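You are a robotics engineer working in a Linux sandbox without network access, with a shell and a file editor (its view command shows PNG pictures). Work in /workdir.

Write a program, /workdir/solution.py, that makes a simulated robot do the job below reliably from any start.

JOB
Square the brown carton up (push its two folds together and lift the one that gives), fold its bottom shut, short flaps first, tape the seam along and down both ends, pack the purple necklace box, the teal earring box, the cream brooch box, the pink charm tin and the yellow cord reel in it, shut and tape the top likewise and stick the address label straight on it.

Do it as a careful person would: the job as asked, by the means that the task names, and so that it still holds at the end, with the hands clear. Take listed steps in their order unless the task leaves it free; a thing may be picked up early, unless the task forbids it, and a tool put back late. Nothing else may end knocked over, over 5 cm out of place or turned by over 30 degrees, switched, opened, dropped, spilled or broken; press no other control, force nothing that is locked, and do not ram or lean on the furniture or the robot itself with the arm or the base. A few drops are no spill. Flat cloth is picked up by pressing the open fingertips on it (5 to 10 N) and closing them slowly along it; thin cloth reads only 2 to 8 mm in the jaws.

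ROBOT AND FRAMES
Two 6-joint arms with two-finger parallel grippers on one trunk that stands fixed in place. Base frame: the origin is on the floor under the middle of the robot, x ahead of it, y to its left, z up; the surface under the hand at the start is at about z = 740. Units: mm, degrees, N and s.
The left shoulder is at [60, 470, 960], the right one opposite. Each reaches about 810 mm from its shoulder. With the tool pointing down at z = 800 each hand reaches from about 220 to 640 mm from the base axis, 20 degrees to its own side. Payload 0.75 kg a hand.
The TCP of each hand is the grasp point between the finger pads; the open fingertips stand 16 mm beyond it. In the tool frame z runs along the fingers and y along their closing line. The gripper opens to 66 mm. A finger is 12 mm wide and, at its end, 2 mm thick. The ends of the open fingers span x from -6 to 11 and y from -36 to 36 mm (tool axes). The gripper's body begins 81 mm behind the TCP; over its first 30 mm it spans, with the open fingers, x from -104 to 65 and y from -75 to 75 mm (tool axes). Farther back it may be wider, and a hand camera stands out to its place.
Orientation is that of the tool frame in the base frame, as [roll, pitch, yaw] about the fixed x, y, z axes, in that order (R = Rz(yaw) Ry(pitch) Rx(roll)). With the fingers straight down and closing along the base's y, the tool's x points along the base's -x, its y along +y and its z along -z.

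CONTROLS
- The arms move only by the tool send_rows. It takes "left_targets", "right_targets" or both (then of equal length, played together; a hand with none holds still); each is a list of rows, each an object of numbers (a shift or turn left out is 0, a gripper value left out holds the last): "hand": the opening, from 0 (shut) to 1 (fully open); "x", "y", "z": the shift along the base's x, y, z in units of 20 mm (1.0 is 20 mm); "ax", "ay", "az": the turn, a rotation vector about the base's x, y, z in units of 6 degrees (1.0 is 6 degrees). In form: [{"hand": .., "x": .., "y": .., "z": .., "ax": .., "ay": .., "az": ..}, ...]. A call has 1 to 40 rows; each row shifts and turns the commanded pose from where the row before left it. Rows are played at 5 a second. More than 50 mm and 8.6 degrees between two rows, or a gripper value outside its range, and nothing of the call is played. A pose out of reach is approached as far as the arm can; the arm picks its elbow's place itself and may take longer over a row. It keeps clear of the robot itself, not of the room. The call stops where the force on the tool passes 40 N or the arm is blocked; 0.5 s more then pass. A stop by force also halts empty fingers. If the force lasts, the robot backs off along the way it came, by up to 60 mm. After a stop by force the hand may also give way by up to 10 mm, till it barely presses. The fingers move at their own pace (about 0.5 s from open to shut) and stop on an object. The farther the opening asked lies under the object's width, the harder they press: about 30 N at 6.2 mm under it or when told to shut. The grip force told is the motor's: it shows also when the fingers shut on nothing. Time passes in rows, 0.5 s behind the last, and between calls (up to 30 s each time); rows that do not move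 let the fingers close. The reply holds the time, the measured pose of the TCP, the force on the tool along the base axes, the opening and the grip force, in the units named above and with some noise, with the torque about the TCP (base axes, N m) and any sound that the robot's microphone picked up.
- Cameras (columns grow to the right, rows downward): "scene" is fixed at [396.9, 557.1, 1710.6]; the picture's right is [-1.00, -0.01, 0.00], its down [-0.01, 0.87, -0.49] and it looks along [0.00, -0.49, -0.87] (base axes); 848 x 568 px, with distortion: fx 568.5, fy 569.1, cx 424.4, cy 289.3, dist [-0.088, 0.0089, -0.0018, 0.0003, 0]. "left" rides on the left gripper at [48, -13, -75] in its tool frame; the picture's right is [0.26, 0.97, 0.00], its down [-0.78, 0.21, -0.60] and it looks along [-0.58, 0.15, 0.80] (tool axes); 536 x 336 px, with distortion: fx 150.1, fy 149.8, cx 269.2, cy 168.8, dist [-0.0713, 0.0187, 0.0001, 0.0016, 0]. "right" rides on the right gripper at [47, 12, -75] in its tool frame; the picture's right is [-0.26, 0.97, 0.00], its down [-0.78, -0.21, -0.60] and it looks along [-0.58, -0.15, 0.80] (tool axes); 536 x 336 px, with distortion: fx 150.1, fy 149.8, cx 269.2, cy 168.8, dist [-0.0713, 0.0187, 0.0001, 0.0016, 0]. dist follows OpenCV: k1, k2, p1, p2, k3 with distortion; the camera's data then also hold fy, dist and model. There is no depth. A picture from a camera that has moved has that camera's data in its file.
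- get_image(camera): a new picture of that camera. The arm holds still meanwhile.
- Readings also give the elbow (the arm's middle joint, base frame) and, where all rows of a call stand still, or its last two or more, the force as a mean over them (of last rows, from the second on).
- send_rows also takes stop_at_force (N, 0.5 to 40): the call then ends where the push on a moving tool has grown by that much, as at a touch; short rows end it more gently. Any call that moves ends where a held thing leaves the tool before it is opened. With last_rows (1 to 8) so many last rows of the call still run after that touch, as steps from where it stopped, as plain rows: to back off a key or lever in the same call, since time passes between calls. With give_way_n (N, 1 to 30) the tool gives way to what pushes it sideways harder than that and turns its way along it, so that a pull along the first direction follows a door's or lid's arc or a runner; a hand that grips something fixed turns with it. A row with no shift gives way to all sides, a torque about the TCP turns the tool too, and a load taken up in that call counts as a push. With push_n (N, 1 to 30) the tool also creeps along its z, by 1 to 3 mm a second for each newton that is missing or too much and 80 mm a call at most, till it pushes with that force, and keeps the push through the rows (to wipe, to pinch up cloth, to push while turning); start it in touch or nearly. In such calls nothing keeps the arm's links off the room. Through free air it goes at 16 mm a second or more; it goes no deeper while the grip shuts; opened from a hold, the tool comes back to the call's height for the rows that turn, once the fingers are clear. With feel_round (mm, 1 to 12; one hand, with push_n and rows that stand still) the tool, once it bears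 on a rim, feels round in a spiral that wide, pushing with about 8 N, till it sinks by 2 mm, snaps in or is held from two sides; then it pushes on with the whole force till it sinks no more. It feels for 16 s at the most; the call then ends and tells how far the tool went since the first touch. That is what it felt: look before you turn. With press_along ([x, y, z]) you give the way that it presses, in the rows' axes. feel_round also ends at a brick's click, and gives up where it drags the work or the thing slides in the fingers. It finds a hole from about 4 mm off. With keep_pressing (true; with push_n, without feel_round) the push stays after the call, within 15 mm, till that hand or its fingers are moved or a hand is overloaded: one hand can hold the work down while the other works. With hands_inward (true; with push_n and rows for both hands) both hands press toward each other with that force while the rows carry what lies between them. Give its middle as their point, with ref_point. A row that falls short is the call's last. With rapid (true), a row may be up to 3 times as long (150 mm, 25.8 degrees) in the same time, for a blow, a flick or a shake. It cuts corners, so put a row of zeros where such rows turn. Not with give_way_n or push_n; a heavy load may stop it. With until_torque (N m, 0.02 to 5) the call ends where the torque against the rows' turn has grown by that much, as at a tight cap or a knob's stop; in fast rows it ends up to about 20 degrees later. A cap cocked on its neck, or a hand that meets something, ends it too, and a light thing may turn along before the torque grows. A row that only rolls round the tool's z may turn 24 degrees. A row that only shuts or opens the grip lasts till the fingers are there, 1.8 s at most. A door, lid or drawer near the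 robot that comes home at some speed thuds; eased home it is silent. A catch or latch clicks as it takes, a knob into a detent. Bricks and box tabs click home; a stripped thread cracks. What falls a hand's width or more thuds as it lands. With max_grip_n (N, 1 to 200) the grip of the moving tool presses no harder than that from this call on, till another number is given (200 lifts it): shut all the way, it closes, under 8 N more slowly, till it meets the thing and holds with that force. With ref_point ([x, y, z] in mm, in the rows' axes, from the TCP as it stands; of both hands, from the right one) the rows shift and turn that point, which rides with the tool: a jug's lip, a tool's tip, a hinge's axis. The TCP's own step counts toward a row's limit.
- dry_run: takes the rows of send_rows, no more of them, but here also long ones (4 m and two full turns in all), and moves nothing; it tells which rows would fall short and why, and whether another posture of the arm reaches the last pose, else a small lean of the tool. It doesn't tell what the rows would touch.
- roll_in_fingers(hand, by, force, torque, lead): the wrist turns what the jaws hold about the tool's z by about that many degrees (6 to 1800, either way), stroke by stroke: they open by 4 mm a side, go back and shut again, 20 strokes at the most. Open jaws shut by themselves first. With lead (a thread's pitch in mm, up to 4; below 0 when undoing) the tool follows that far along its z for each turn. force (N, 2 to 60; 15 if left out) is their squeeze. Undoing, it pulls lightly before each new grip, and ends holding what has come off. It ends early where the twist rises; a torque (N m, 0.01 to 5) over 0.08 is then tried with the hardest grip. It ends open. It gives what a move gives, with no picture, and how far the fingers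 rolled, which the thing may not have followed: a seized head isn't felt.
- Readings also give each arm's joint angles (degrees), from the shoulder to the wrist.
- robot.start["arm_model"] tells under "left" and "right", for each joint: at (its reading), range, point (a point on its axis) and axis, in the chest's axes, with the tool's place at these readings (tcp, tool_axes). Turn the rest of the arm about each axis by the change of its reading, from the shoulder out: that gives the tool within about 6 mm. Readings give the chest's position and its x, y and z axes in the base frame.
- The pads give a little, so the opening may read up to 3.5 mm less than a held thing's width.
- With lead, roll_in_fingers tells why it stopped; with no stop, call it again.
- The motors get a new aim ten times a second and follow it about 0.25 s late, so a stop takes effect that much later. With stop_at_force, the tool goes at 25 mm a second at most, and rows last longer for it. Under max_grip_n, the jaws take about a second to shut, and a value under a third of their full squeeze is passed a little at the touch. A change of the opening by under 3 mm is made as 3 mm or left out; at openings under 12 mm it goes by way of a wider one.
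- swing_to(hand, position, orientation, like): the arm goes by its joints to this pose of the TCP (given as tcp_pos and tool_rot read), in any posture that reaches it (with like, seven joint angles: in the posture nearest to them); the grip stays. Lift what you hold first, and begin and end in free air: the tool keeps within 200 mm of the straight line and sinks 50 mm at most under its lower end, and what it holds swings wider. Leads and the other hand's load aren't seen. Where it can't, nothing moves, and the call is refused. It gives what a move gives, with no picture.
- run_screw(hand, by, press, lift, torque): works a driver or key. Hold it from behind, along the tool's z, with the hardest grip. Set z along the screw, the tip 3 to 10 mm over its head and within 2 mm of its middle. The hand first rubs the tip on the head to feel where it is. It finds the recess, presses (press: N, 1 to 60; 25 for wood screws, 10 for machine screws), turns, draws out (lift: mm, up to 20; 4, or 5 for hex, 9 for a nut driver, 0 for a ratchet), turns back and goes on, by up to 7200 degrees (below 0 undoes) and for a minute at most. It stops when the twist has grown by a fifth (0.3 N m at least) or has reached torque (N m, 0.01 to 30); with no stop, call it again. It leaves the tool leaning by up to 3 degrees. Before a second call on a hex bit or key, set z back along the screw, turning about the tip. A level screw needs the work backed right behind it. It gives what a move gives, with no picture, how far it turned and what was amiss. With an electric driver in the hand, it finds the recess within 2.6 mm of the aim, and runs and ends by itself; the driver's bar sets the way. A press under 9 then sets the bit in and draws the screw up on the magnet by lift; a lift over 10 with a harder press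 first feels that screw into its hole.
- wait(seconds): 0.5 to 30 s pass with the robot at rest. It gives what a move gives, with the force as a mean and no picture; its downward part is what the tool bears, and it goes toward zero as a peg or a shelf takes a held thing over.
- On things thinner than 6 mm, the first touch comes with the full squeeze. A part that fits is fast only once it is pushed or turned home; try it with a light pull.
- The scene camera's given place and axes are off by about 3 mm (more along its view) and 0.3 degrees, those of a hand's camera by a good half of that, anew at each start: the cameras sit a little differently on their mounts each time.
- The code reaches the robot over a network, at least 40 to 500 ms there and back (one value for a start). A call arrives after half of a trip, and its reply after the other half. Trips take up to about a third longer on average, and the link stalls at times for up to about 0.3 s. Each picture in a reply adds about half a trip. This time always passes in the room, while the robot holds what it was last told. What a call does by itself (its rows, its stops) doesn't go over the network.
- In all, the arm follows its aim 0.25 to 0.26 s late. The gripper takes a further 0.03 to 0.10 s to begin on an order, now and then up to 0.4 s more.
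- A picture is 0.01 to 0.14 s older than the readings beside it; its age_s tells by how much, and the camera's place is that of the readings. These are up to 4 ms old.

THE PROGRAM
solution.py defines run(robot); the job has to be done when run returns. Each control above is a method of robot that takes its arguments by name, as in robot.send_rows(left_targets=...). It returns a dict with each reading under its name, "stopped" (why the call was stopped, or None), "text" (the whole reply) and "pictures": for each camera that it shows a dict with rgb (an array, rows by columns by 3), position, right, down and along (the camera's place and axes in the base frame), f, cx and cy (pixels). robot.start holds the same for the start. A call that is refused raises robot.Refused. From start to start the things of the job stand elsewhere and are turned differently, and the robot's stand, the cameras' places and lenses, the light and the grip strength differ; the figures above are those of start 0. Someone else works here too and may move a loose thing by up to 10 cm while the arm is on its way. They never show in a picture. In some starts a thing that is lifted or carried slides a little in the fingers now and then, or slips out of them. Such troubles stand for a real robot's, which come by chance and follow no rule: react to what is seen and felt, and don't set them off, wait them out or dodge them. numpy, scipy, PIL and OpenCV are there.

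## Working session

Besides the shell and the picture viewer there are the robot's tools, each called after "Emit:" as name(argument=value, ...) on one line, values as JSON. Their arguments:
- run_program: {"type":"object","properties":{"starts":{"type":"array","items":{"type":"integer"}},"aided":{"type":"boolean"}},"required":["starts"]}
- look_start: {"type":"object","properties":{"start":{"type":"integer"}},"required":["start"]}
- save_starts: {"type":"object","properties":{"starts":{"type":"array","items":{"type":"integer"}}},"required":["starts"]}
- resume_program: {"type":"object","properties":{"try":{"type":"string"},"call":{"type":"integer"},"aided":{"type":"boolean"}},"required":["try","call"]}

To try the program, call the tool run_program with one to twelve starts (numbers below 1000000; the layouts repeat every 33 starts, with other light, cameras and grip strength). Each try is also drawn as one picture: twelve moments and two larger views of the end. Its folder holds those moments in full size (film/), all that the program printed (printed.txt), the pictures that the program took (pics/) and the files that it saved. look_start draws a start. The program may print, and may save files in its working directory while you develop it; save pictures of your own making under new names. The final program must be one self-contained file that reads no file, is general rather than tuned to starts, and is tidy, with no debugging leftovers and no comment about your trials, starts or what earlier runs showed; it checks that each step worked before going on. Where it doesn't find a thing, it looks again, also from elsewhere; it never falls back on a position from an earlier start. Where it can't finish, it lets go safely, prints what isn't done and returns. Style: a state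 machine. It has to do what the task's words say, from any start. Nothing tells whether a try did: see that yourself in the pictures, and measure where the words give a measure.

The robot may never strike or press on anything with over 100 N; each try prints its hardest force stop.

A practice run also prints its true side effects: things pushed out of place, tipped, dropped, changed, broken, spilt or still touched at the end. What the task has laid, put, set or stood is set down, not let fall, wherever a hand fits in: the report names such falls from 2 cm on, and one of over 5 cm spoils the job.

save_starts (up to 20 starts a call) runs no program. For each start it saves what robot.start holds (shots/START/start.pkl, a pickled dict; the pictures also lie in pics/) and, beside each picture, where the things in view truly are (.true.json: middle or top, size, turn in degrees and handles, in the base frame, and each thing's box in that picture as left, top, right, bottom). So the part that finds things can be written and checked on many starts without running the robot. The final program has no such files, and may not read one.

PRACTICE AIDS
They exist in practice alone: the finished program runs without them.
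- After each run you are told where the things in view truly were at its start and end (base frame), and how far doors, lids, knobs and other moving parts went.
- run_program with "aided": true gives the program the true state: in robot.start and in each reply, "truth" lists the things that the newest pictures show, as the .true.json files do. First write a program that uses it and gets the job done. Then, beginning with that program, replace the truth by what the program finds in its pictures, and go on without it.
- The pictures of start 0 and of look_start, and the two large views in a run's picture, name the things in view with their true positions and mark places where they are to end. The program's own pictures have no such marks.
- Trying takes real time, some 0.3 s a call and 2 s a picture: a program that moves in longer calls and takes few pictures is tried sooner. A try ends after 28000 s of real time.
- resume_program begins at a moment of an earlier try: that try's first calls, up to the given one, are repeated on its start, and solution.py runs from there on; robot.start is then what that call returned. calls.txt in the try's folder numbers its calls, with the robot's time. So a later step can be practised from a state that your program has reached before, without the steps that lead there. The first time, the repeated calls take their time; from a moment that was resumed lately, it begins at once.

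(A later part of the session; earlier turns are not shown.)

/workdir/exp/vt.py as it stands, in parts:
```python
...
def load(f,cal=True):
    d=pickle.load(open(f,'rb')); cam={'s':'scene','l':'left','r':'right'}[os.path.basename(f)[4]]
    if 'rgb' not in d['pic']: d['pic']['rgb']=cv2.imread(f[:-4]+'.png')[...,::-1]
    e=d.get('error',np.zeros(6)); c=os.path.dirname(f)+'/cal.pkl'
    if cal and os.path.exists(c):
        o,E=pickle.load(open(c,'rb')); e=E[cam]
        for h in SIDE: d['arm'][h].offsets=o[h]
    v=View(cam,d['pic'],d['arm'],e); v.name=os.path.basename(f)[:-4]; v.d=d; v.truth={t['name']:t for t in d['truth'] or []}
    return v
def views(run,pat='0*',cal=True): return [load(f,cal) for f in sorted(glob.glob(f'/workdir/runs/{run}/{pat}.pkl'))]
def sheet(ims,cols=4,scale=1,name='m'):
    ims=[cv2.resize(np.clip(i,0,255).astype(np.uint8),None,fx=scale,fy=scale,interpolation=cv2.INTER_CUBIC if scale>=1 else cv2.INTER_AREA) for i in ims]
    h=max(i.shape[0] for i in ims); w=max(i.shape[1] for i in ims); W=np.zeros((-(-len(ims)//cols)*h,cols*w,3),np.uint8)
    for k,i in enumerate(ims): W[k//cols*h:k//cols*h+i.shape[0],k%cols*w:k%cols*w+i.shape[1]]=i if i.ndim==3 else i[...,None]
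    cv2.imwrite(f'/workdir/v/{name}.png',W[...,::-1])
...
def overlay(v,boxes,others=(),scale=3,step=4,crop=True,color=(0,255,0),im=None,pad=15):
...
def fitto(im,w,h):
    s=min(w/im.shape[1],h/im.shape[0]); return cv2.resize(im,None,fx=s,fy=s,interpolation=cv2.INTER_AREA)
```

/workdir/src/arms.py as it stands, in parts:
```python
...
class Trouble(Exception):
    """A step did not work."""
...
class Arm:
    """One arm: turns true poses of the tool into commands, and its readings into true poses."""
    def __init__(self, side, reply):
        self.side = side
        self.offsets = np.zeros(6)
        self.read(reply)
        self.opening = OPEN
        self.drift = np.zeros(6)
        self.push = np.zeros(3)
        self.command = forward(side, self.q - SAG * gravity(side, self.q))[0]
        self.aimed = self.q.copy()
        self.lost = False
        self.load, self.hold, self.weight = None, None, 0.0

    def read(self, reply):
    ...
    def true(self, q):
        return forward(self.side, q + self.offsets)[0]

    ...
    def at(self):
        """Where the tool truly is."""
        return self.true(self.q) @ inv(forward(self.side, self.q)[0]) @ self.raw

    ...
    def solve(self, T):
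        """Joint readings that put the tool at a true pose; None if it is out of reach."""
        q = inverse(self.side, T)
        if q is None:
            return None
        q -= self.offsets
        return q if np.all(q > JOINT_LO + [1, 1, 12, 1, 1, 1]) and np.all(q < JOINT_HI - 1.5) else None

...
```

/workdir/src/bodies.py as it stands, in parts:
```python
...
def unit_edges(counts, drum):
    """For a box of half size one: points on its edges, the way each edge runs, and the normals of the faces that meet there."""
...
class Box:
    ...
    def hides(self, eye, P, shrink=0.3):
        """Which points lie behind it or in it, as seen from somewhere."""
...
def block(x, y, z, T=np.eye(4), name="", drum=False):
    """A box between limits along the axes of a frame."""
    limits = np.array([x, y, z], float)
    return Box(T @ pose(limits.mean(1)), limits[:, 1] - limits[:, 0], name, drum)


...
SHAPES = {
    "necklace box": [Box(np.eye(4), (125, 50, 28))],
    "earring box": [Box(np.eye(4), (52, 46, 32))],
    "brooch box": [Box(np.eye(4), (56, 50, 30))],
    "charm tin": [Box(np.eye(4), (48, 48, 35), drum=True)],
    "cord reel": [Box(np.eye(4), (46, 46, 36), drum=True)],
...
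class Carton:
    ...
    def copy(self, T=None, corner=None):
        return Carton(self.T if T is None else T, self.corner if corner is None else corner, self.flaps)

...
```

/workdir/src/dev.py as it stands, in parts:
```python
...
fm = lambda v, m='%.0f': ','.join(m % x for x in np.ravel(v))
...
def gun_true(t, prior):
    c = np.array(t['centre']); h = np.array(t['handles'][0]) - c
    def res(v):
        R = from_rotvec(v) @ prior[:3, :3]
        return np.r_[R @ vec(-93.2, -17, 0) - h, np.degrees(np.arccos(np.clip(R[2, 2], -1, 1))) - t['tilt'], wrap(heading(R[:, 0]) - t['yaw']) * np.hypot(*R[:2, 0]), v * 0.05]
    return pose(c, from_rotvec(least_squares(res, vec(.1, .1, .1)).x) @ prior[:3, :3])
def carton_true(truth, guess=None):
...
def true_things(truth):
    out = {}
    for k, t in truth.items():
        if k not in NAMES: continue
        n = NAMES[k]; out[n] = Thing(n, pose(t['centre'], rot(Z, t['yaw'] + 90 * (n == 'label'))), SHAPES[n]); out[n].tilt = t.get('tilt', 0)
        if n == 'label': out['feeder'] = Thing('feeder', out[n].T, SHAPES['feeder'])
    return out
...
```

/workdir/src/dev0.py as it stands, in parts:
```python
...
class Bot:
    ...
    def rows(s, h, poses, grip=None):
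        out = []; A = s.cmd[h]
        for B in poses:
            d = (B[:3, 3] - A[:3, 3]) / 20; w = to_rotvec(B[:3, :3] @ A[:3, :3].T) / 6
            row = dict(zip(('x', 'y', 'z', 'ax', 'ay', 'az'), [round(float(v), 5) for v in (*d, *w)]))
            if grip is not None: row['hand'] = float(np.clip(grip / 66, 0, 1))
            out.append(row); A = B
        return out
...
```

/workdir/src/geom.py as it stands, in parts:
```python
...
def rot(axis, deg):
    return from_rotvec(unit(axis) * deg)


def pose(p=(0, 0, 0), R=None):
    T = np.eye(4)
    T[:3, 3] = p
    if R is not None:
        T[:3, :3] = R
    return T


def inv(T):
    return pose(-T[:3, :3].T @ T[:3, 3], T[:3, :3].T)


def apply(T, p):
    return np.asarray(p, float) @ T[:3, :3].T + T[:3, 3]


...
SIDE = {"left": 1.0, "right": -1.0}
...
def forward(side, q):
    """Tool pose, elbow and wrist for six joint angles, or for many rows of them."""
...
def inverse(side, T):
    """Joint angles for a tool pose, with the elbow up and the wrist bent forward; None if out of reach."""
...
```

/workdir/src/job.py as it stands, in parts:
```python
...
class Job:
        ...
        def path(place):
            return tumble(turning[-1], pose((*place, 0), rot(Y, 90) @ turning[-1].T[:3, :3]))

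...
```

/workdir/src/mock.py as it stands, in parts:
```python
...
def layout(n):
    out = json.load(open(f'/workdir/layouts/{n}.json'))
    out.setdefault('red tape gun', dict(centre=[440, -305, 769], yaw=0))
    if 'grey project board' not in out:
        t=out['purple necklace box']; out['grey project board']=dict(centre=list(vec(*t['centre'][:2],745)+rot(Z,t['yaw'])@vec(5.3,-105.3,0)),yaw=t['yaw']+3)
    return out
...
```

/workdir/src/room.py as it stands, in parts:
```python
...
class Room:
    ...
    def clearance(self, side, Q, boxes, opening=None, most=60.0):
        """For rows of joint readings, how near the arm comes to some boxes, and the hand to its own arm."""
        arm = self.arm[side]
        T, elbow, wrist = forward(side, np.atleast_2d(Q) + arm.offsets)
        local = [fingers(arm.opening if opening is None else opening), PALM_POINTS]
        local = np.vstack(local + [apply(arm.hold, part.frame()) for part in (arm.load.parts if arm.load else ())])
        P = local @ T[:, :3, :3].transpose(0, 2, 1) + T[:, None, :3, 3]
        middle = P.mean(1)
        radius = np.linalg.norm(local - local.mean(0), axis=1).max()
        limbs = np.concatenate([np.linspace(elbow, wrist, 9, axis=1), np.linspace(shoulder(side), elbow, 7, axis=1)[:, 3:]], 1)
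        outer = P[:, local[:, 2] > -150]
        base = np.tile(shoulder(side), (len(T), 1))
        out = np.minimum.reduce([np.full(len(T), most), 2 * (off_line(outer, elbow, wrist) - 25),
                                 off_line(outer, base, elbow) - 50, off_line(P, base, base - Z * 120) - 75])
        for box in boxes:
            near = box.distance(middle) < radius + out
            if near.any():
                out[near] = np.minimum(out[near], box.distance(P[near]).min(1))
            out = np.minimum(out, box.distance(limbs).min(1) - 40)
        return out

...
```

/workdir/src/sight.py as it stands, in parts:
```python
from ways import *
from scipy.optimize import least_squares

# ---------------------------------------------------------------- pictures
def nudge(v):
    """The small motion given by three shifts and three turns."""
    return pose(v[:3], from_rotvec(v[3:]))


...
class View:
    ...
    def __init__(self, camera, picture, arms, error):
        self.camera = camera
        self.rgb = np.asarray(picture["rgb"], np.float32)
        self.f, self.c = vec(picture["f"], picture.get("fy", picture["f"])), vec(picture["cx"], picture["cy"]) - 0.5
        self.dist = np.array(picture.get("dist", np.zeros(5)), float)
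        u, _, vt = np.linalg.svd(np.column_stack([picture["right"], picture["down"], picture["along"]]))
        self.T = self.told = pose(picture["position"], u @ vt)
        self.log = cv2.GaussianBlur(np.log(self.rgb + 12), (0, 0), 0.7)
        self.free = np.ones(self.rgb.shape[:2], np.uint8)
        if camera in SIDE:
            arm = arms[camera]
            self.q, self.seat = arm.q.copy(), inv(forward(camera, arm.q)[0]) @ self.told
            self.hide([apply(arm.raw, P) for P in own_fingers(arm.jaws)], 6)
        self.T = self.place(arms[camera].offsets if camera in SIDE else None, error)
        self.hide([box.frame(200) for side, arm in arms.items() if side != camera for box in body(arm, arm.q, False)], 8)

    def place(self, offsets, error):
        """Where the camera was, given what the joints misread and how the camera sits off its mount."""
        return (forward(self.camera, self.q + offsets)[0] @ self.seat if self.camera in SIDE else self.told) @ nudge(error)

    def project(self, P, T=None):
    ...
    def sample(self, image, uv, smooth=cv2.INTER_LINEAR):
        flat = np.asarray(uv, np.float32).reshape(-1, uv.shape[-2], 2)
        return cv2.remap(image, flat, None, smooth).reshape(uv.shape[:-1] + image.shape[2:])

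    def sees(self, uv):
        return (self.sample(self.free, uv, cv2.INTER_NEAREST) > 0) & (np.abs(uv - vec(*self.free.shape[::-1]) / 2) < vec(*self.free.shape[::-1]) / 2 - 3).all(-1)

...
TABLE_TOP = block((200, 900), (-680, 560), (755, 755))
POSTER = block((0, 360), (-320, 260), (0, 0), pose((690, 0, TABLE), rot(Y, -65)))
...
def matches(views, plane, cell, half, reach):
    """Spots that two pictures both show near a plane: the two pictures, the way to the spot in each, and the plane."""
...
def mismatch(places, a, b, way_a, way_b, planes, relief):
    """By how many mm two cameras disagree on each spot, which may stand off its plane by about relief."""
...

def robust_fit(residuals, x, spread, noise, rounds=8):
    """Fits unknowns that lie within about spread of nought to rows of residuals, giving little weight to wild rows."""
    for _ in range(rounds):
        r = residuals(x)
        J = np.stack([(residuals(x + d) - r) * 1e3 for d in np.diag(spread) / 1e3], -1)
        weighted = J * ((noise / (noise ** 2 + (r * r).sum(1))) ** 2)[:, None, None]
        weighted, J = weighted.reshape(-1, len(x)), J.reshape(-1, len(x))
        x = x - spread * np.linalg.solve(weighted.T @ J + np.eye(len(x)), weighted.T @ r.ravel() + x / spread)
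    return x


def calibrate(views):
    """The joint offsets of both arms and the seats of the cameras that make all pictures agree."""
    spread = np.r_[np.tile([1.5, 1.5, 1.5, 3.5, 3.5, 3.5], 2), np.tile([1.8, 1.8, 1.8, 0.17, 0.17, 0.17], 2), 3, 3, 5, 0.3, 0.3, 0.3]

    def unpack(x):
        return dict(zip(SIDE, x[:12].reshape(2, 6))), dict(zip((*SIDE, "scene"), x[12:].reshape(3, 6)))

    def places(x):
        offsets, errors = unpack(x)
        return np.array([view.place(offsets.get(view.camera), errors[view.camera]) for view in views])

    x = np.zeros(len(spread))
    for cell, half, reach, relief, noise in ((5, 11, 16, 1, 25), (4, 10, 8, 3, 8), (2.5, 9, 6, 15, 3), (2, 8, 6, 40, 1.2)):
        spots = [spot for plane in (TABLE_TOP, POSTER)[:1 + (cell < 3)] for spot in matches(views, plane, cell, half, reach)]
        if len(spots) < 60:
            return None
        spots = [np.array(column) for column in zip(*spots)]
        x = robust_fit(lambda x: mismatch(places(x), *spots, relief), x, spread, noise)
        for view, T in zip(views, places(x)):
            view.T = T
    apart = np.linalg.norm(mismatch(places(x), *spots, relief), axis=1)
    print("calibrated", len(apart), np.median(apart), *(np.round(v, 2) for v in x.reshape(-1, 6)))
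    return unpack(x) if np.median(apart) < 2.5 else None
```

View /workdir/v/m.png

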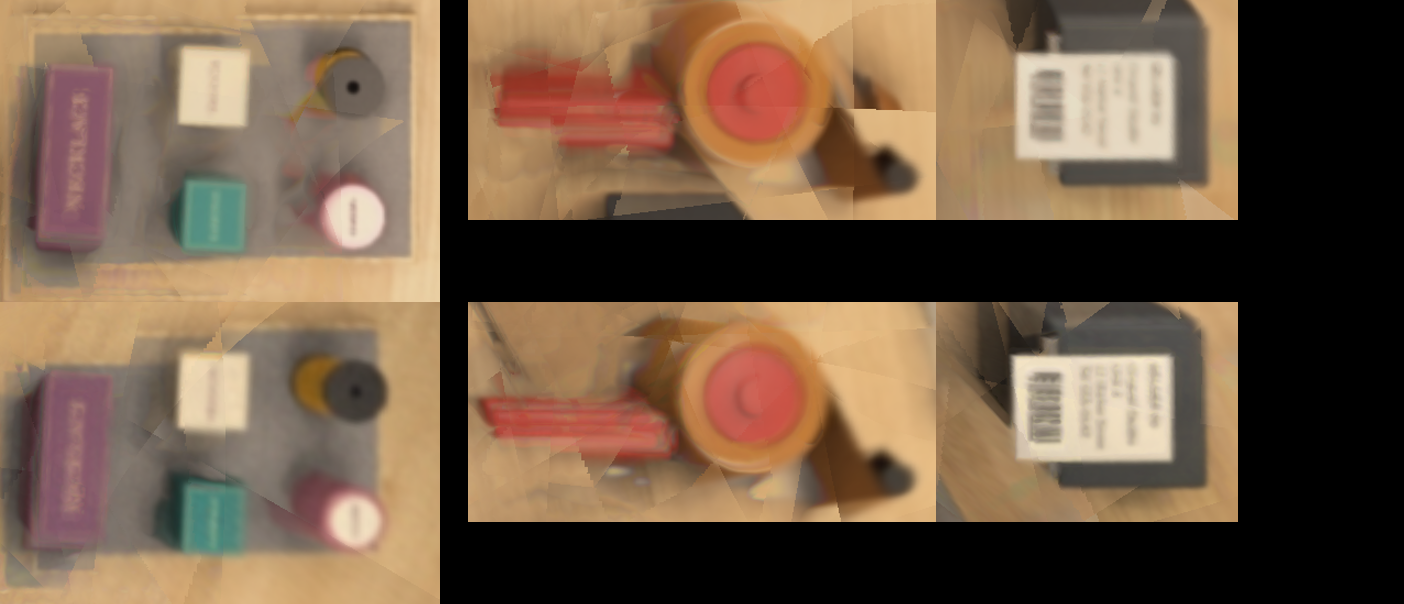

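```bash
cd /workdir; mkdir -p old; cp -r src old/src_091; cd src; cat > edges.py <<'E'
from sight import *

# ---------------------------------------------------------------- fitting shapes to pictures

Fit = collections.namedtuple("Fit", "x score share")
STEPS = np.arange(-16, 17)


class Edges:
    """The edges of a shape that some pictures show, and how they move in them with the unknowns of the shape and the cameras."""

    def __init__(self, views, shape, x, others, spacing, places=None):
        boxes = shape(x)
        units = [unit_edges(tuple(np.round(2 * box.half / spacing).astype(int)), box.drum) for box in boxes]
        variants = [x] + [x + d for d in np.eye(len(x)) / 100]
        clouds = [np.vstack([apply(box.T, rows[:, 0] * box.half) for box, rows in zip(shape(y), units)]) for y in variants]
        seats = np.array([places(y) if places else [view.T for view in views] for y in variants])
        way, *faces = np.vstack([rows[:, 1:] @ box.T[:3, :3].T for box, rows in zip(boxes, units)]).transpose(1, 0, 2)
        P, self.sights, slopes, scales = clouds[0], [], [np.zeros((0, len(x)))], [np.zeros(0)]
        for view, seat in zip(views, seats.swapaxes(0, 1)):
            eye = seat[0, :3, 3]
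            far = np.linalg.norm(P - eye, axis=1)
            first, second = (((eye - P) * face).sum(1) > 0 for face in faces)
            shown = (first != second) | first & ((faces[0] * faces[1]).sum(1) < 0.5)
            shown &= view.sees(view.project(P, seat[0])) & (np.abs((way * (P - eye)).sum(1)) < 0.95 * far)
            for box in boxes + list(others):
                shown[shown] = ~box.hides(eye, P[shown])
            if shown.any():
                uv, *moved = (view.project(cloud[shown], T) for cloud, T in zip(clouds, seat))
                normal = (view.project(P[shown] + way[shown] / 10, seat[0]) - uv) @ [[0, 1], [-1, 0]]
                normal /= np.linalg.norm(normal, axis=1, keepdims=True) + 1e-9
                self.sights.append((view, uv, normal))
                slopes.append(((np.reshape(moved, (-1,) + uv.shape) - uv) * normal).sum(-1).T * 100)
                scales.append(view.f[0] / far[shown])
        self.slopes = np.vstack(slopes)
        self.slack = np.hypot(0.7, 0.8 * np.concatenate(scales))

    def strengths(self, step):
        """How strong an edge lies at each of some steps across each point, from 0 to 1."""
        out, done = [np.zeros((0, len(STEPS)))], 0
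        for view, uv, normal in self.sights:
            stride = step[done:done + len(uv), None, None]
            line = uv[:, None] + normal[:, None] * stride * STEPS[:, None]
            across, along = normal[:, None] * np.maximum(stride / 2, 0.75), normal[:, None] @ [[0, 1], [-1, 0]]
            a, b = (sum(view.sample(view.soft, line + across * sign + along * k) for k in (-2, 0, 2)) / 3 for sign in (1, -1))
            change = (a - b) / ((a + b).mean(1, keepdims=True) / 2 + 12)
            out.append(np.sqrt(3 * change.var(-1) + change.mean(-1) ** 2) * view.sees(line))
            done += len(uv)
        change = np.vstack(out)
        return change / (change + 0.12)

    def crests(self):
        """Where the pictures have edges near each point, in units of its slack, and how strong they are."""
        strength = self.strengths(self.slack / 2)
        before, here, after = strength[:, :-2], strength[:, 1:-1], strength[:, 2:]
        shift = (after - before) / (2 * np.maximum(2 * here - before - after, 1e-6))
        return (STEPS[1:-1] + np.clip(shift, -0.5, 0.5)) / 2, np.where((here > before) & (here >= after) & (np.minimum(before, after) > 0), here, 0)

    def gains(self):
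        """For each point, how much better than by chance it lies on an edge."""
        offs, heights = self.crests()
        on, *beside = ((heights * np.exp(-0.5 * (offs - by) ** 2)).max(1) for by in (0, -6, -4, 4, 6))
        return on - np.mean(beside, axis=0)


def polish(views, shape, x, stiffness, others, spacing, places=None):
    """Draws a shape onto the edges that lie near it, while a stiffness holds its unknowns toward nought."""
    for loose in (1.8, 1.0):
        edges = Edges(views, shape, x, others, spacing, places)
        offs, heights = edges.crests()
        slopes, move = edges.slopes / edges.slack[:, None], 0 * x
        for _ in range(6):
            off = offs - (slopes @ move)[:, None]
            near = heights * np.exp(-0.5 * (off / loose) ** 2)
            pick = np.arange(len(off)), near.argmax(1)
            weighted = slopes * near[pick][:, None]
            move += np.linalg.solve(weighted.T @ slopes + stiffness, weighted.T @ off[pick] - stiffness @ (x + move))
        x = x + move
    return x


def fit(views, shape, spread, others=(), spacing=12.0, rounds=3):
    """Finds the unknowns, each within its spread of nought, that lay a shape's edges on those in the pictures."""
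    spread = np.asarray(spread, float)
    x, rng = np.zeros(len(spread)), np.random.default_rng(0)
    for reach in (spread / 2.5 ** k for k in range(rounds)):
        edges = Edges(views, shape, x, others, spacing)
        if len(edges.slack) < 6:
            return Fit(x, 0.0, 0.0)
        step = np.maximum(np.abs(edges.slopes) @ reach / 14, 0.6)
        table = cv2.GaussianBlur(cv2.dilate(edges.strengths(step), np.ones((1, 1 + 2 * (len(x) > 3)))), (5, 1), 1.0)
        tries = np.vstack([0 * x, rng.uniform(-reach, reach, (min(12 ** len(x), 1500), len(x)))])
        cells = np.clip(np.rint(tries @ edges.slopes.T / step).astype(int) - STEPS[0], 0, len(STEPS) - 1)
        x = x + tries[table[np.arange(len(step)), cells].sum(1).argmax()]
    x = polish(views, shape, x, np.diag(4 / spread ** 2), others, spacing)
    gains = Edges(views, lambda _: shape(x), x[:0], others, spacing).gains()
    return Fit(x, gains.sum(), gains.sum() / (len(gains) + 10))


def slid(T, x):
    """A pose slid over the table and turned about the upright through its own middle."""
    return pose(T[:3, 3] + [x[0], x[1], 0], rot(Z, x[2]) @ T[:3, :3])
E
python3 - <<'E'
import re
s=open('sight.py').read()
s=s.replace("""        self.log = cv2.GaussianBlur(np.log(self.rgb + 12), (0, 0), 0.7)
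""","""        self.soft = cv2.GaussianBlur(self.rgb, (0, 0), 0.7)
        self.log = np.log(self.soft + 12)
""")
old=s[s.index("def robust_fit"):]
new='''def robust_fit(residuals, x, spread, noise, rounds=8):
    """Fits unknowns that lie within about spread of nought to rows of residuals, giving little weight to wild rows.
    Also tells how firmly the rows hold the unknowns."""
    for _ in range(rounds):
        r = residuals(x)
        J = np.stack([(residuals(x + d) - r) * 1e3 / d.sum() for d in np.diag(spread) / 1e3], -1) / 1e3
        weighted = J * ((noise / (noise ** 2 + (r * r).sum(1))) ** 2)[:, None, None]
        weighted, J = weighted.reshape(-1, len(x)), J.reshape(-1, len(x))
        x = x - np.linalg.solve(weighted.T @ J + np.diag(spread ** -2), weighted.T @ r.ravel() + x / spread ** 2)
    return x, weighted.T @ J


ERROR_SPREAD = np.r_[np.tile([1.5, 1.5, 1.5, 3.5, 3.5, 3.5], 2), np.tile([1.8, 1.8, 1.8, 0.17, 0.17, 0.17], 2), 3, 3, 5, 0.3, 0.3, 0.3]


def unpack(errors):
    """What the joints of each arm misread, and how each camera sits off its mount."""
    return dict(zip(SIDE, errors[:12].reshape(2, 6))), dict(zip((*SIDE, "scene"), errors[12:30].reshape(3, 6)))


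def seated(views, errors):
    offsets, seats = unpack(errors)
    return np.array([view.place(offsets.get(view.camera), seats[view.camera]) for view in views])


def calibrate(views):
    """The errors of the joints and the cameras that make all pictures agree, and how firmly they are known."""
    errors = np.zeros(len(ERROR_SPREAD))
    for cell, half, reach, relief, noise in ((5, 11, 16, 1, 25), (4, 10, 8, 3, 8), (2.5, 9, 6, 15, 3), (2, 8, 6, 40, 1.2)):
        spots = [spot for plane in (TABLE_TOP, POSTER)[:1 + (cell < 3)] for spot in matches(views, plane, cell, half, reach)]
        if len(spots) < 60:
            raise Trouble("the pictures have too little in common")
        spots = [np.array(column) for column in zip(*spots)]
        errors, stiffness = robust_fit(lambda x: mismatch(seated(views, x), *spots, relief), errors, ERROR_SPREAD, noise)
        for view, T in zip(views, seated(views, errors)):
            view.T = T
    if np.median(np.linalg.norm(mismatch(seated(views, errors), *spots, relief), axis=1)) > 2.5:
        raise Trouble("the pictures do not agree")
    return errors, stiffness
'''
s=s.replace(old,new).replace("(residuals(x + d) - r) * 1e3 / d.sum() for d in np.diag(spread) / 1e3], -1) / 1e3","(residuals(x + d) - r) / d.sum() for d in np.diag(spread) / 1e3], -1)").replace("from scipy.optimize import least_squares\n","")
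open('sight.py','w').write(s)
E
cd ../exp; cat > i3.py <<'E'
from vt import *
RUNS=('091_start0','091_start13','091_start7','091_start1','091_start2','091_start3')
for run in RUNS:
    t0=time.time(); V=views(run,'*survey',cal=False); e,S=calibrate(V); pickle.dump((e,S),open(f'/workdir/runs/{run}/cal1.pkl','wb')); print(run,time.time()-t0,fm(e[:12],'%.1f'))
E
python3 i3.py
```

```text
091_start0 17.60466766357422 -0.9,0.0,0.2,2.0,-0.8,2.7,-1.0,-0.1,0.2,3.3,-1.6,1.7
091_start13 18.314698457717896 0.1,0.0,0.5,0.7,-1.6,0.4,-1.7,0.3,-0.4,2.9,2.5,-1.8
091_start7 16.67067289352417 -0.9,0.3,-0.2,1.5,3.4,-2.0,0.5,-0.1,0.6,-1.3,0.9,-0.9
091_start1 16.691697597503662 0.2,-0.5,0.2,-1.1,-1.1,1.8,0.8,-0.1,-0.2,-1.4,-2.0,-0.1
091_start2 15.69310975074768 -0.7,-0.3,0.5,-1.3,2.2,2.0,0.5,-0.1,-0.4,1.5,-1.7,-3.8
091_start3 15.970728874206543 -1.2,0.0,0.4,2.9,-1.3,-0.7,-0.6,0.3,-0.3,2.0,-0.8,-0.1
```

```bash
cd /workdir/exp; cat > i4.py <<'E'
from vt import *
from scipy.linalg import block_diag
RUNS=('091_start0','091_start13','091_start7','091_start1','091_start2','091_start3')
def moved(t,T): return t.copy(T).boxes() if t.name=='carton' else [p.moved(T) for p in t.parts]
PROBES=dict(left=[(450,330,770),(360,20,790),(480,170,745),(360,-20,930)],right=[(430,-320,760),(400,-190,745),(480,-110,930),(300,-450,815)])
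for run in RUNS:
    t0=time.time(); V=views(run,'*survey',cal=False); e,S=pickle.load(open(f'/workdir/runs/{run}/cal1.pkl','rb'))
    for v,T in zip(V,seated(V,e)): v.T=T
    truth=json.load(open(f'/workdir/runs/{run}/layout.json')); th=true_things(truth); th['carton']=carton_true(truth)
    names=list(GOODS)+['label','carton']; others=th['gun'].boxes()+th['feeder'].boxes()
    X0=[fit(V,lambda x:moved(th[n],slid(th[n].T,x)),(12,12,4),[b for m in names if m!=n for b in th[m].boxes()]+others,16 if n=='carton' else 10).x for n in names]
    shape=lambda x:[b for n,d in zip(names,x[30:].reshape(-1,3)) for b in moved(th[n],slid(th[n].T,d))]
    places=lambda x:seated(V,e+x[:30])
    res={'first':np.r_[np.zeros(30),np.ravel(X0)]}
    for tag,w,k in (('free',0.1,1e-3),('free1',1,1e-3),('ref',0.03,1e4)):
        x=res['first']
        for it in range(2): x=polish(V,shape,x,block_diag(S*w+np.diag(ERROR_SPREAD**-2.),np.eye(3*len(names))*k),others,12,places)
        res[tag]=x
    pickle.dump(unpack(e+res['ref'][:30]),open(f'/workdir/runs/{run}/ref.pkl','wb')); pickle.dump(unpack(e+res['free'][:30]),open(f'/workdir/runs/{run}/cal2.pkl','wb'))
    ref=unpack(e+res['ref'][:30])[0]
    print(run,'%.0fs'%(time.time()-t0))
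    for tag in ('first','free','free1'):
        o=unpack(e+res[tag][:30])[0]; out=f'  {tag:6}'
        for h in SIDE:
            for p in PROBES[h]:
                q=inverse(h,pose(p,aim(-Z,x=-X))); d=forward(h,q-ref[h]+o[h])[0][:3,3]-p; out+=' '+fm(d).rjust(9)
            out+=' |'
        D=res[tag][30:].reshape(-1,3); print(out,'things',fm(D[:5,:2].mean(0)),fm(D[6,:2]),fm(D[5,:2]))
E
python3 i4.py
```

```text
091_start0 6s
  first      1,2,1     2,1,1     2,2,1     3,1,1 |   4,-1,-2   3,-0,-3   3,-1,-3   4,-1,-1 | things 2,0 5,1 5,2
  free       3,3,1     5,2,1     4,3,1     5,3,1 |    4,-1,0    4,-0,0    4,-2,1    4,-1,1 | things 4,2 7,2 8,2
  free1      1,2,1     3,1,1     2,2,1     3,2,1 |   4,-1,-2   4,-0,-2   3,-1,-2   4,-1,-0 | things 3,1 6,1 6,2
091_start13 6s
  first    -2,-2,2   -2,-1,2   -2,-2,2   -2,-1,2 |  -2,-2,-2  -1,-2,-2   0,-1,-3  -2,-1,-1 | things -0,-4 -2,-2 -6,-1
  free     -0,-2,1   -1,-2,1   -1,-2,1   -2,-1,1 |  -1,-1,-0  -1,-1,-0  -0,-1,-1  -2,-0,-0 | things 3,-4 -2,-1 -7,-3
  free1    -1,-2,3   -2,-2,4   -1,-2,4   -2,-1,4 |  -1,-1,-1  -1,-2,-1   0,-1,-1  -2,-1,-1 | things 2,-4 -2,-2 -7,-4
091_start7 6s
  first   -6,-2,-2   -5,0,-2  -6,-1,-2  -5,-1,-2 |   -4,2,-2   -5,1,-2   -4,3,-3   -3,2,-1 | things -8,1 -7,1 -6,0
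  free    -5,-1,-1   -5,0,-2  -5,-1,-2  -4,-1,-2 |   -4,3,-0   -5,2,-0   -5,3,-1   -3,2,-1 | things -9,2 -6,1 -6,-0
  free1   -5,-1,-1   -5,0,-2  -5,-1,-1  -4,-1,-2 |   -4,3,-1   -4,2,-1   -4,3,-1   -3,2,-1 | things -8,2 -6,1 -6,-0
091_start1 6s
  first      4,5,2     7,3,3     5,5,3     7,4,3 |    5,-0,3     5,1,3    3,-1,4    5,-1,2 | things 8,4 8,4 8,-0
  free       3,4,0     6,3,1     4,4,0     6,3,1 |    4,-1,1     4,0,1    3,-1,2    4,-1,1 | things 5,3 7,3 7,2
  free1      3,5,1     6,3,2     5,5,1     7,3,2 |    4,-1,2     4,0,2    3,-1,3    4,-1,2 | things 6,4 7,3 8,1
091_start2 6s
  first    -2,5,-3    3,5,-4    0,6,-4    4,4,-4 |    3,4,-0    1,5,-1   -1,5,-0     5,2,1 | things -6,6 1,9 9,3
  free     -2,6,-5    4,7,-6    1,8,-6    6,5,-6 |     3,5,1     1,6,0    -1,5,1     5,2,1 | things -6,8 2,10 10,5
  free1    -2,6,-4    3,6,-5    1,7,-4    5,4,-5 |    3,5,-0    1,5,-0    -1,5,0     5,2,1 | things -6,7 2,9 10,4
091_start3 5s
  first      1,2,1     3,1,2     2,2,2     3,1,2 |   2,-2,-2   3,-1,-2   3,-2,-2   2,-1,-1 | things 2,-1 0,-1 4,1
  free       2,3,2     5,2,2     4,3,2     5,2,2 |    4,-1,0    4,-0,0    3,-2,1    3,-1,1 | things 4,2 4,1 7,-1
  free1      2,2,2     3,1,3     3,2,3     3,2,3 |   3,-1,-1   3,-1,-1   3,-2,-1    3,-1,0 | things 3,0 3,-0 6,-1
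```

```bash
cd /workdir/exp; cat > i5.py <<'E'
from vt import *
from scipy.linalg import block_diag
RUNS=('091_start0','091_start13','091_start7','091_start1','091_start2','091_start3')
def moved(t,T): return t.copy(T).boxes() if t.name=='carton' else [p.moved(T) for p in t.parts]
PROBES=dict(left=[(450,330,770),(360,20,790),(480,170,745),(360,-20,930)],right=[(430,-320,760),(400,-190,745),(480,-110,930),(300,-450,815)])
for run in RUNS:
    t0=time.time(); V=views(run,'*survey',cal=False); e,S=pickle.load(open(f'/workdir/runs/{run}/cal1.pkl','rb'))
    for v,T in zip(V,seated(V,e)): v.T=T
    truth=json.load(open(f'/workdir/runs/{run}/layout.json')); th=true_things(truth); th['carton']=carton_true(truth)
    names=list(GOODS)+['label','carton']; others=th['gun'].boxes()+th['feeder'].boxes()
    X0=np.array([fit(V,lambda x:moved(th[n],slid(th[n].T,x)),(12,12,4),[b for m in names if m!=n for b in th[m].boxes()]+others,16 if n=='carton' else 10).x for n in names])
    P=np.array([th[n].T[:3,3] for n in names]); C=pose((400,0,740))
    G=lambda g:C@nudge(g)@inv(C)
    g=least_squares(lambda g:np.r_[((apply(G(g),P)-P)[:,:2]-X0[:,:2]).ravel(),g[2:5]],np.zeros(6)).x
    print(run,'rigid',fm(g,'%.1f'),'left over',fm((apply(G(g),P)-P)[:,:2]-X0[:,:2]),'scene',fm(e[24:],'%.1f'), 'chest',pickle.load(open(f'/workdir/shots/{run[9:]}/start.pkl','rb'))['chest position'])
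    shape=lambda x:[b for n in names for b in moved(th[n],G(g+x[30:])@th[n].T)]
    places=lambda x:seated(V,e+x[:30]); x=np.zeros(36)
    for it in range(3): x=polish(V,shape,x,block_diag(S*0.1+np.diag(ERROR_SPREAD**-2.),np.diag([1e-3]*3+[1e-1]*3)),others,12,places)
    g=g+x[30:]; print('   G',fm(g,'%.2f'),'scene',fm((e+x[:30])[24:],'%.1f'),'seats',fm((e+x[:30])[12:24],'%.1f'))
    ref=unpack(e+x[:30]); pickle.dump(ref+(G(g),),open(f'/workdir/runs/{run}/ref.pkl','wb')); ref=ref[0]
    for tag,o in (('first',unpack(e)[0]),('free',pickle.load(open(f'/workdir/runs/{run}/cal2.pkl','rb'))[0])):
        out=f'  {tag:6}'
        for h in SIDE:
            for p in PROBES[h]:
                q=inverse(h,pose(p,aim(-Z,x=-X))); d=forward(h,q-ref[h]+o[h])[0][:3,3]-p; out+=' '+fm(d).rjust(9)
            out+=' |'
        print(out)
E
python3 i5.py
```

```text
091_start0 rigid 4.2,0.0,0.0,-0.8,-0.7,0.3 left over -0,-0,0,1,0,-0,-1,0,1,1,0,-1,-1,-0 scene -0.9,2.2,-0.7,0.1,-0.0,-0.4 chest [0.1, 0.1, 960.0]
   G 6.73,1.03,-0.21,-0.30,0.04,0.36 scene -2.0,4.6,-4.4,0.3,-0.1,-0.5 seats -0.5,3.2,-1.7,-0.1,0.1,0.0,2.8,-1.2,-0.3,-0.0,-0.1,-0.1
  first   -2,-1,-1  -2,-1,-1  -2,-1,-1  -2,-1,-1 |   -1,1,-2   -1,0,-2   -1,1,-2   -1,1,-1 |
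  free     -0,0,-1    0,0,-1   -0,0,-1    0,0,-1 |    -0,1,1    -0,0,1    -1,1,1    -0,0,0 |
091_start13 rigid -2.5,-2.8,-0.0,-0.7,0.5,-0.4 left over 1,0,0,0,1,2,-2,0,-0,-0,-0,-1,-1,-1 scene -5.6,-1.9,3.4,0.0,-0.0,0.3 chest [0.0, 0.1, 960.2]
   G -0.97,-2.10,-2.47,-0.42,0.28,-0.78 scene -7.2,-3.0,1.5,-0.0,0.1,0.4 seats -0.9,-0.8,-1.4,0.1,0.0,0.0,1.3,0.6,0.7,0.2,0.0,0.0
  first      0,1,0     1,1,1     1,1,1     1,1,1 |     0,0,1     0,0,1     0,0,1     0,0,1 |
  free      2,1,-0    2,0,-1    2,1,-1    2,1,-0 |     1,1,3     0,1,3    -1,1,4     0,0,2 |
091_start7 rigid -7.2,0.8,-0.0,0.1,-0.2,0.1 left over 1,-0,-0,0,1,1,-1,-2,0,1,0,0,-0,0 scene 5.7,2.0,-8.5,-0.6,0.2,-0.2 chest [-0.0, 0.1, 959.9]
   G -7.81,0.26,-0.15,-0.08,0.35,0.18 scene 9.0,4.6,-8.6,-0.5,0.0,-0.2 seats 0.2,3.9,3.3,0.2,-0.0,-0.0,0.3,0.9,-1.6,0.1,-0.1,-0.1
  first    -0,1,-0    1,1,-0    0,1,-0    1,0,-0 |   0,-1,-0   0,-1,-0   1,-1,-1   0,-0,-0 |
  free       0,1,0     1,1,0     1,1,0     1,1,0 |     0,0,1     0,0,1    -0,0,1     0,0,1 |
091_start1 rigid 8.2,4.0,0.0,1.2,-0.2,0.1 left over -1,-3,-0,-1,-0,-1,0,2,-1,0,1,2,0,0 scene -1.3,0.9,-3.6,0.3,-0.2,-0.3 chest [0.0, -0.0, 960.0]
   G 5.80,2.35,4.18,0.00,-0.06,0.16 scene 5.7,0.8,-5.5,0.3,-0.4,-0.3 seats 2.8,0.5,2.2,0.0,-0.2,-0.1,-0.7,-0.3,1.2,0.1,0.0,0.0
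  first     -0,1,0     0,1,0    -0,1,0     0,0,0 |    -0,0,1    -0,0,1    -0,0,1    -0,0,0 |
  free     -1,0,-2   -1,0,-2   -1,0,-2  -0,-0,-2 |  -1,-0,-1  -1,-0,-1   -0,0,-2   -1,0,-1 |
091_start2 rigid 0.3,7.1,0.0,1.2,-0.6,1.1 left over -0,0,0,-1,1,-0,-0,-0,0,0,0,2,-1,-1 scene 5.3,4.1,-8.3,0.4,-0.4,-0.9 chest [-0.1, 0.0, 959.8]
   G 0.86,7.79,1.81,-0.34,0.12,1.20 scene 17.9,7.9,-12.5,0.5,-0.8,-1.2 seats -0.7,0.0,1.8,-0.1,-0.1,-0.1,-1.2,0.2,2.4,-0.1,-0.0,-0.0
  first    -0,-1,0   -1,-1,0   -1,-1,0   -1,-1,0 |  -1,-1,-1  -0,-1,-1   0,-1,-1  -1,-0,-0 |
  free     -0,0,-1    0,0,-2   -0,0,-2    0,0,-2 |   -0,-0,0   -0,-0,0   -0,-0,0   -1,-0,0 |
091_start3 rigid 1.7,-1.1,-0.0,-0.9,1.1,0.1 left over -1,0,-0,0,0,1,-1,0,1,-1,-1,-1,2,0 scene 1.0,-1.9,15.5,-0.1,-0.1,-0.4 chest [-0.1, 0.0, 960.1]
   G 4.56,-0.09,-1.67,-0.26,0.45,0.03 scene -0.9,-1.7,-1.6,-0.1,-0.0,-0.4 seats -0.4,1.6,-2.6,-0.1,0.1,0.1,1.1,0.9,-1.4,0.1,0.1,0.1
  first     -0,0,0    -0,0,0    -0,0,0    -0,0,0 |   -0,0,-0  -0,-0,-1   -0,0,-1   -0,0,-0 |
  free       1,1,1     2,1,1     1,1,1     2,1,1 |     1,1,2     0,1,2    -0,0,2     1,0,1 |
```

```bash
cd /workdir/src
python3 - <<'E'
s=open('arms.py').read()
s=s.replace("""        self.offsets = np.zeros(6)
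        self.read(reply)""","""        self.offsets, self.stand = np.zeros(6), np.eye(4)
        self.read(reply)""")
s=s.replace("return forward(self.side, q + self.offsets)[0]","return self.stand @ forward(self.side, q + self.offsets)[0]")
s=s.replace("q = inverse(self.side, T)\n        if q is None:\n            return None\n        q -= self.offsets","q = inverse(self.side, inv(self.stand) @ T)\n        if q is None:\n            return None\n        q -= self.offsets")
open('arms.py','w').write(s)
s=open('room.py').read()
s=s.replace("P = local @ T[:, :3, :3].transpose(0, 2, 1) + T[:, None, :3, 3]","P = apply(arm.stand, local @ T[:, :3, :3].transpose(0, 2, 1) + T[:, None, :3, 3])")
open('room.py','w').write(s)
s=open('sight.py').read()
s=s.replace("""        self.T = self.place(arms[camera].offsets if camera in SIDE else None, error)
""","""        self.T = arms["left"].stand @ self.place(arms[camera].offsets if camera in SIDE else None, error)
""").replace("3, 3, 5, 0.3, 0.3, 0.3]","7, 7, 7, 0.6, 0.6, 0.6]")
open('sight.py','w').write(s)
s=open('../exp/vt.py').read()
s=s.replace("""    if cal and os.path.exists(c):
        o,E=pickle.load(open(c,'rb')); e=E[cam]
        for h in SIDE: d['arm'][h].offsets=o[h]
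""","""    for h in SIDE: d['arm'][h].stand=getattr(d['arm'][h],'stand',np.eye(4))
    if cal and os.path.exists(c):
        r=os.path.dirname(f)+'/ref.pkl'
        o,E,*G=pickle.load(open(r if os.path.exists(r) else c,'rb')); e=E[cam]
        for h in SIDE: d['arm'][h].offsets=o[h]; d['arm'][h].stand=inv(G[0]) if G else np.eye(4)
""")
open('../exp/vt.py','w').write(s)
E
cd ../exp; cat > i6.py <<'E'
from vt import *
ims=[]
for run,pats in (('091_start0',('0250r*','0353r*','0266r*','0265l*','0281r*','0280l*','0279s*','0316r*')),('091_start13',('*s_tape_far*',))):
  for pat in pats:
    v=views(run,pat)[0]; a=v.d['arm']['right']; t=v.truth.get('red tape gun')
    G=gun_true(t,a.at@a.hold if a.load else pose(t['centre'],rot(Z,t['yaw'])))
    ims.append(fitto(overlay(v,[p.moved(G) for p in SHAPES['gun'][:3]],scale=4,step=6),500,400))
sheet(ims,3,1)
E
python3 i6.py
```

```text
(no output)
```

View /workdir/v/m.png

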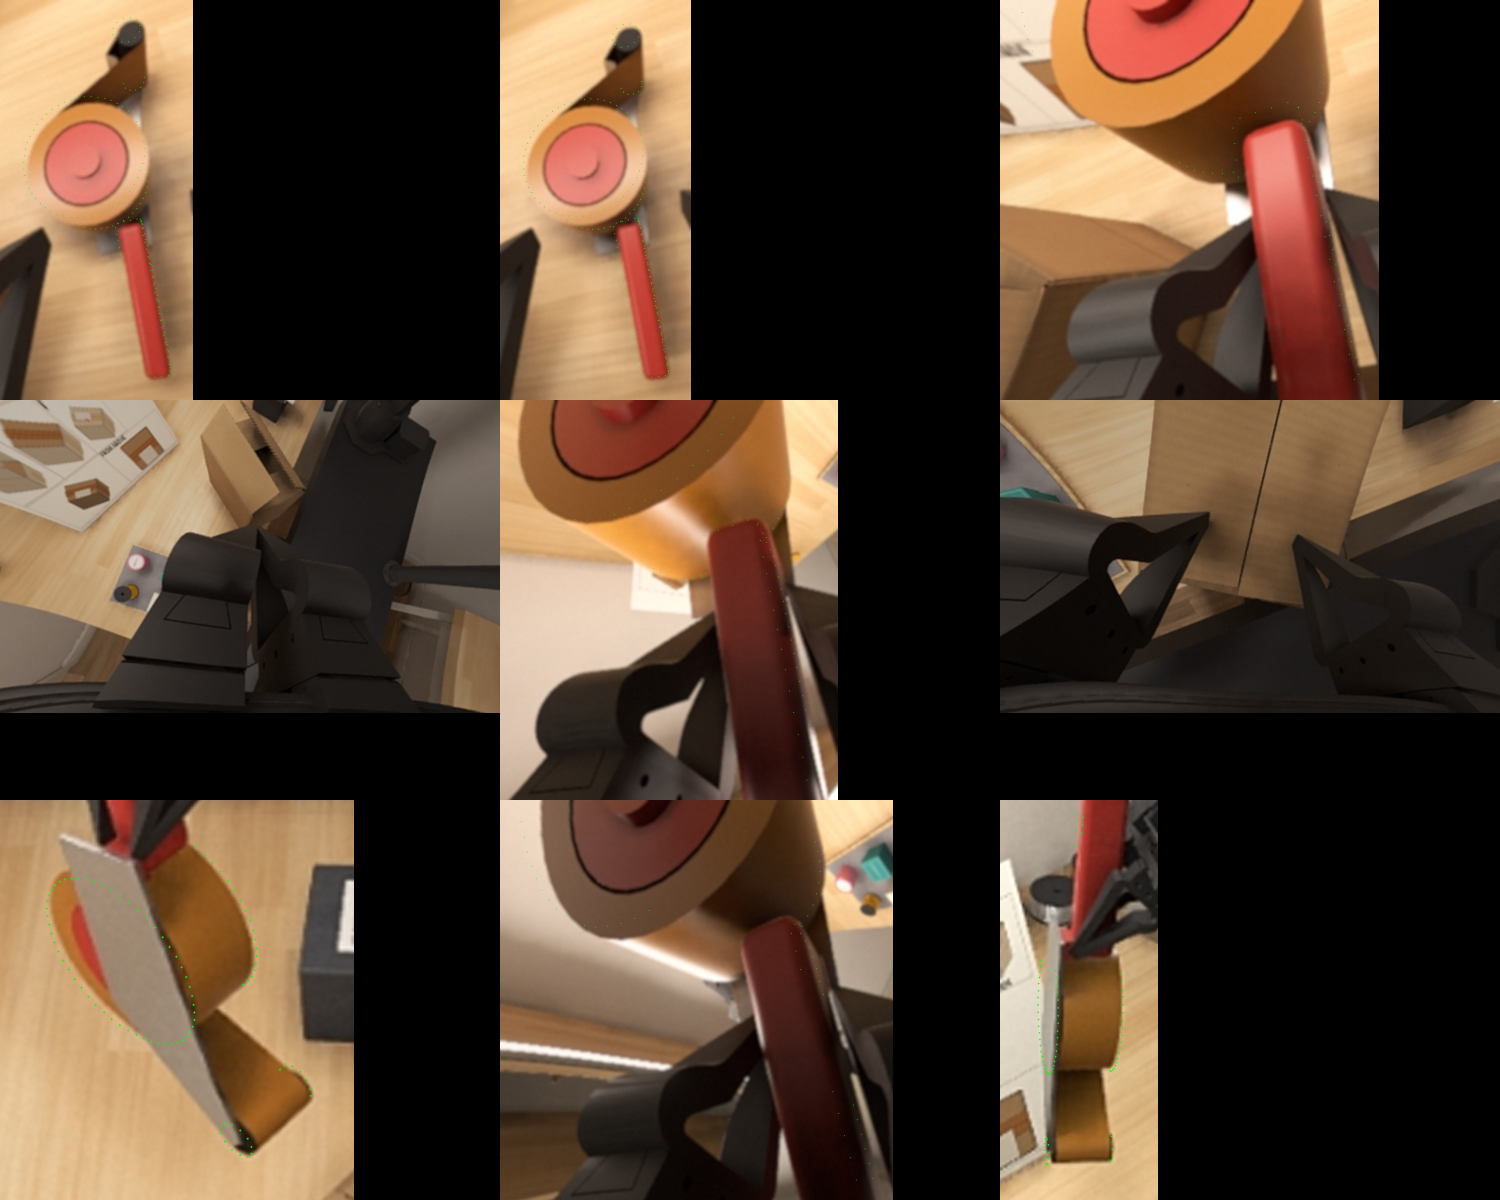

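```bash
cd /workdir/exp; cat > i7.py <<'E'
from vt import *
RUNS=('091_start0','091_start13','091_start7','091_start1','091_start3')
V=[]
for run in RUNS:
    for v in views(run,'*[rs]_survey')+views(run,'*r_fetch_gun')+views(run,'*r_return_gun')+views(run,'*[rs]_fetch_label')[:2]:
        t=v.truth.get('red tape gun')
        if not t or v.d['arm']['right'].load or t['tilt']>1: continue
        G=pose(t['centre'],rot(Z,t['yaw'])); v.T=inv(G)@v.T
        if v.camera=='scene' or np.linalg.norm(v.T[:3,3])<380: V.append(v)
print(len(V),t)
p0=vec(38.5,9,51,24,-24, 38,25, -153,-22,-28,-6,-15,15, 141.5,-50,11.5,26)
def shape(x):
    cx,cy,r,z1,z0,hr,hz,a,b,c,d,e,f,rx,ry,rr,rz=p0+x
    return [block((cx-r,cx+r),(cy-r,cy+r),(z0,z1),drum=True),block((cx-hr,cx+hr),(cy-hr,cy+hr),(hz-0.5,hz),drum=True),block((a,b),(c,d),(e,f)),block((rx-rr,rx+rr),(ry-rr,ry+rr),(-28,rz),drum=True)]
x=0*p0
for it in range(4): x=polish(V,shape,x,np.eye(len(x))*0.2,(),6); print(fm(p0+x,'%.1f'))
ims=[]
for v in [v for v in V if v.camera=='right' and np.linalg.norm(v.T[:3,3])<260][:8]: ims.append(fitto(overlay(v,shape(x),scale=3,step=3),380,480))
sheet(ims,4,1)
E
python3 i7.py
```

```text
54 {'name': 'red tape gun', 'centre': [475.0, -246.0, 769.0], 'size': [307.0, 125.0, 58.0], 'yaw': -12.0, 'tilt': 0, 'foot_top_z': [740.0, 798.0], 'handles': [[380.0, -244.0, 769.0]]}
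36.4,9.4,53.7,24.5,-23.9,38.1,24.7,-151.8,-23.4,-27.8,-7.0,-13.9,13.1,142.1,-51.1,11.7,25.2
36.4,9.4,53.7,24.5,-23.9,38.1,24.7,-151.8,-23.4,-27.8,-7.0,-13.9,13.1,142.1,-51.1,11.7,25.2
36.4,9.4,53.7,24.5,-23.9,38.1,24.7,-151.8,-23.4,-27.8,-7.0,-13.9,13.1,142.1,-51.0,11.7,25.2
36.4,9.4,53.7,24.5,-23.9,38.1,24.7,-151.8,-23.4,-27.8,-7.0,-13.9,13.1,142.1,-51.1,11.7,25.2
```

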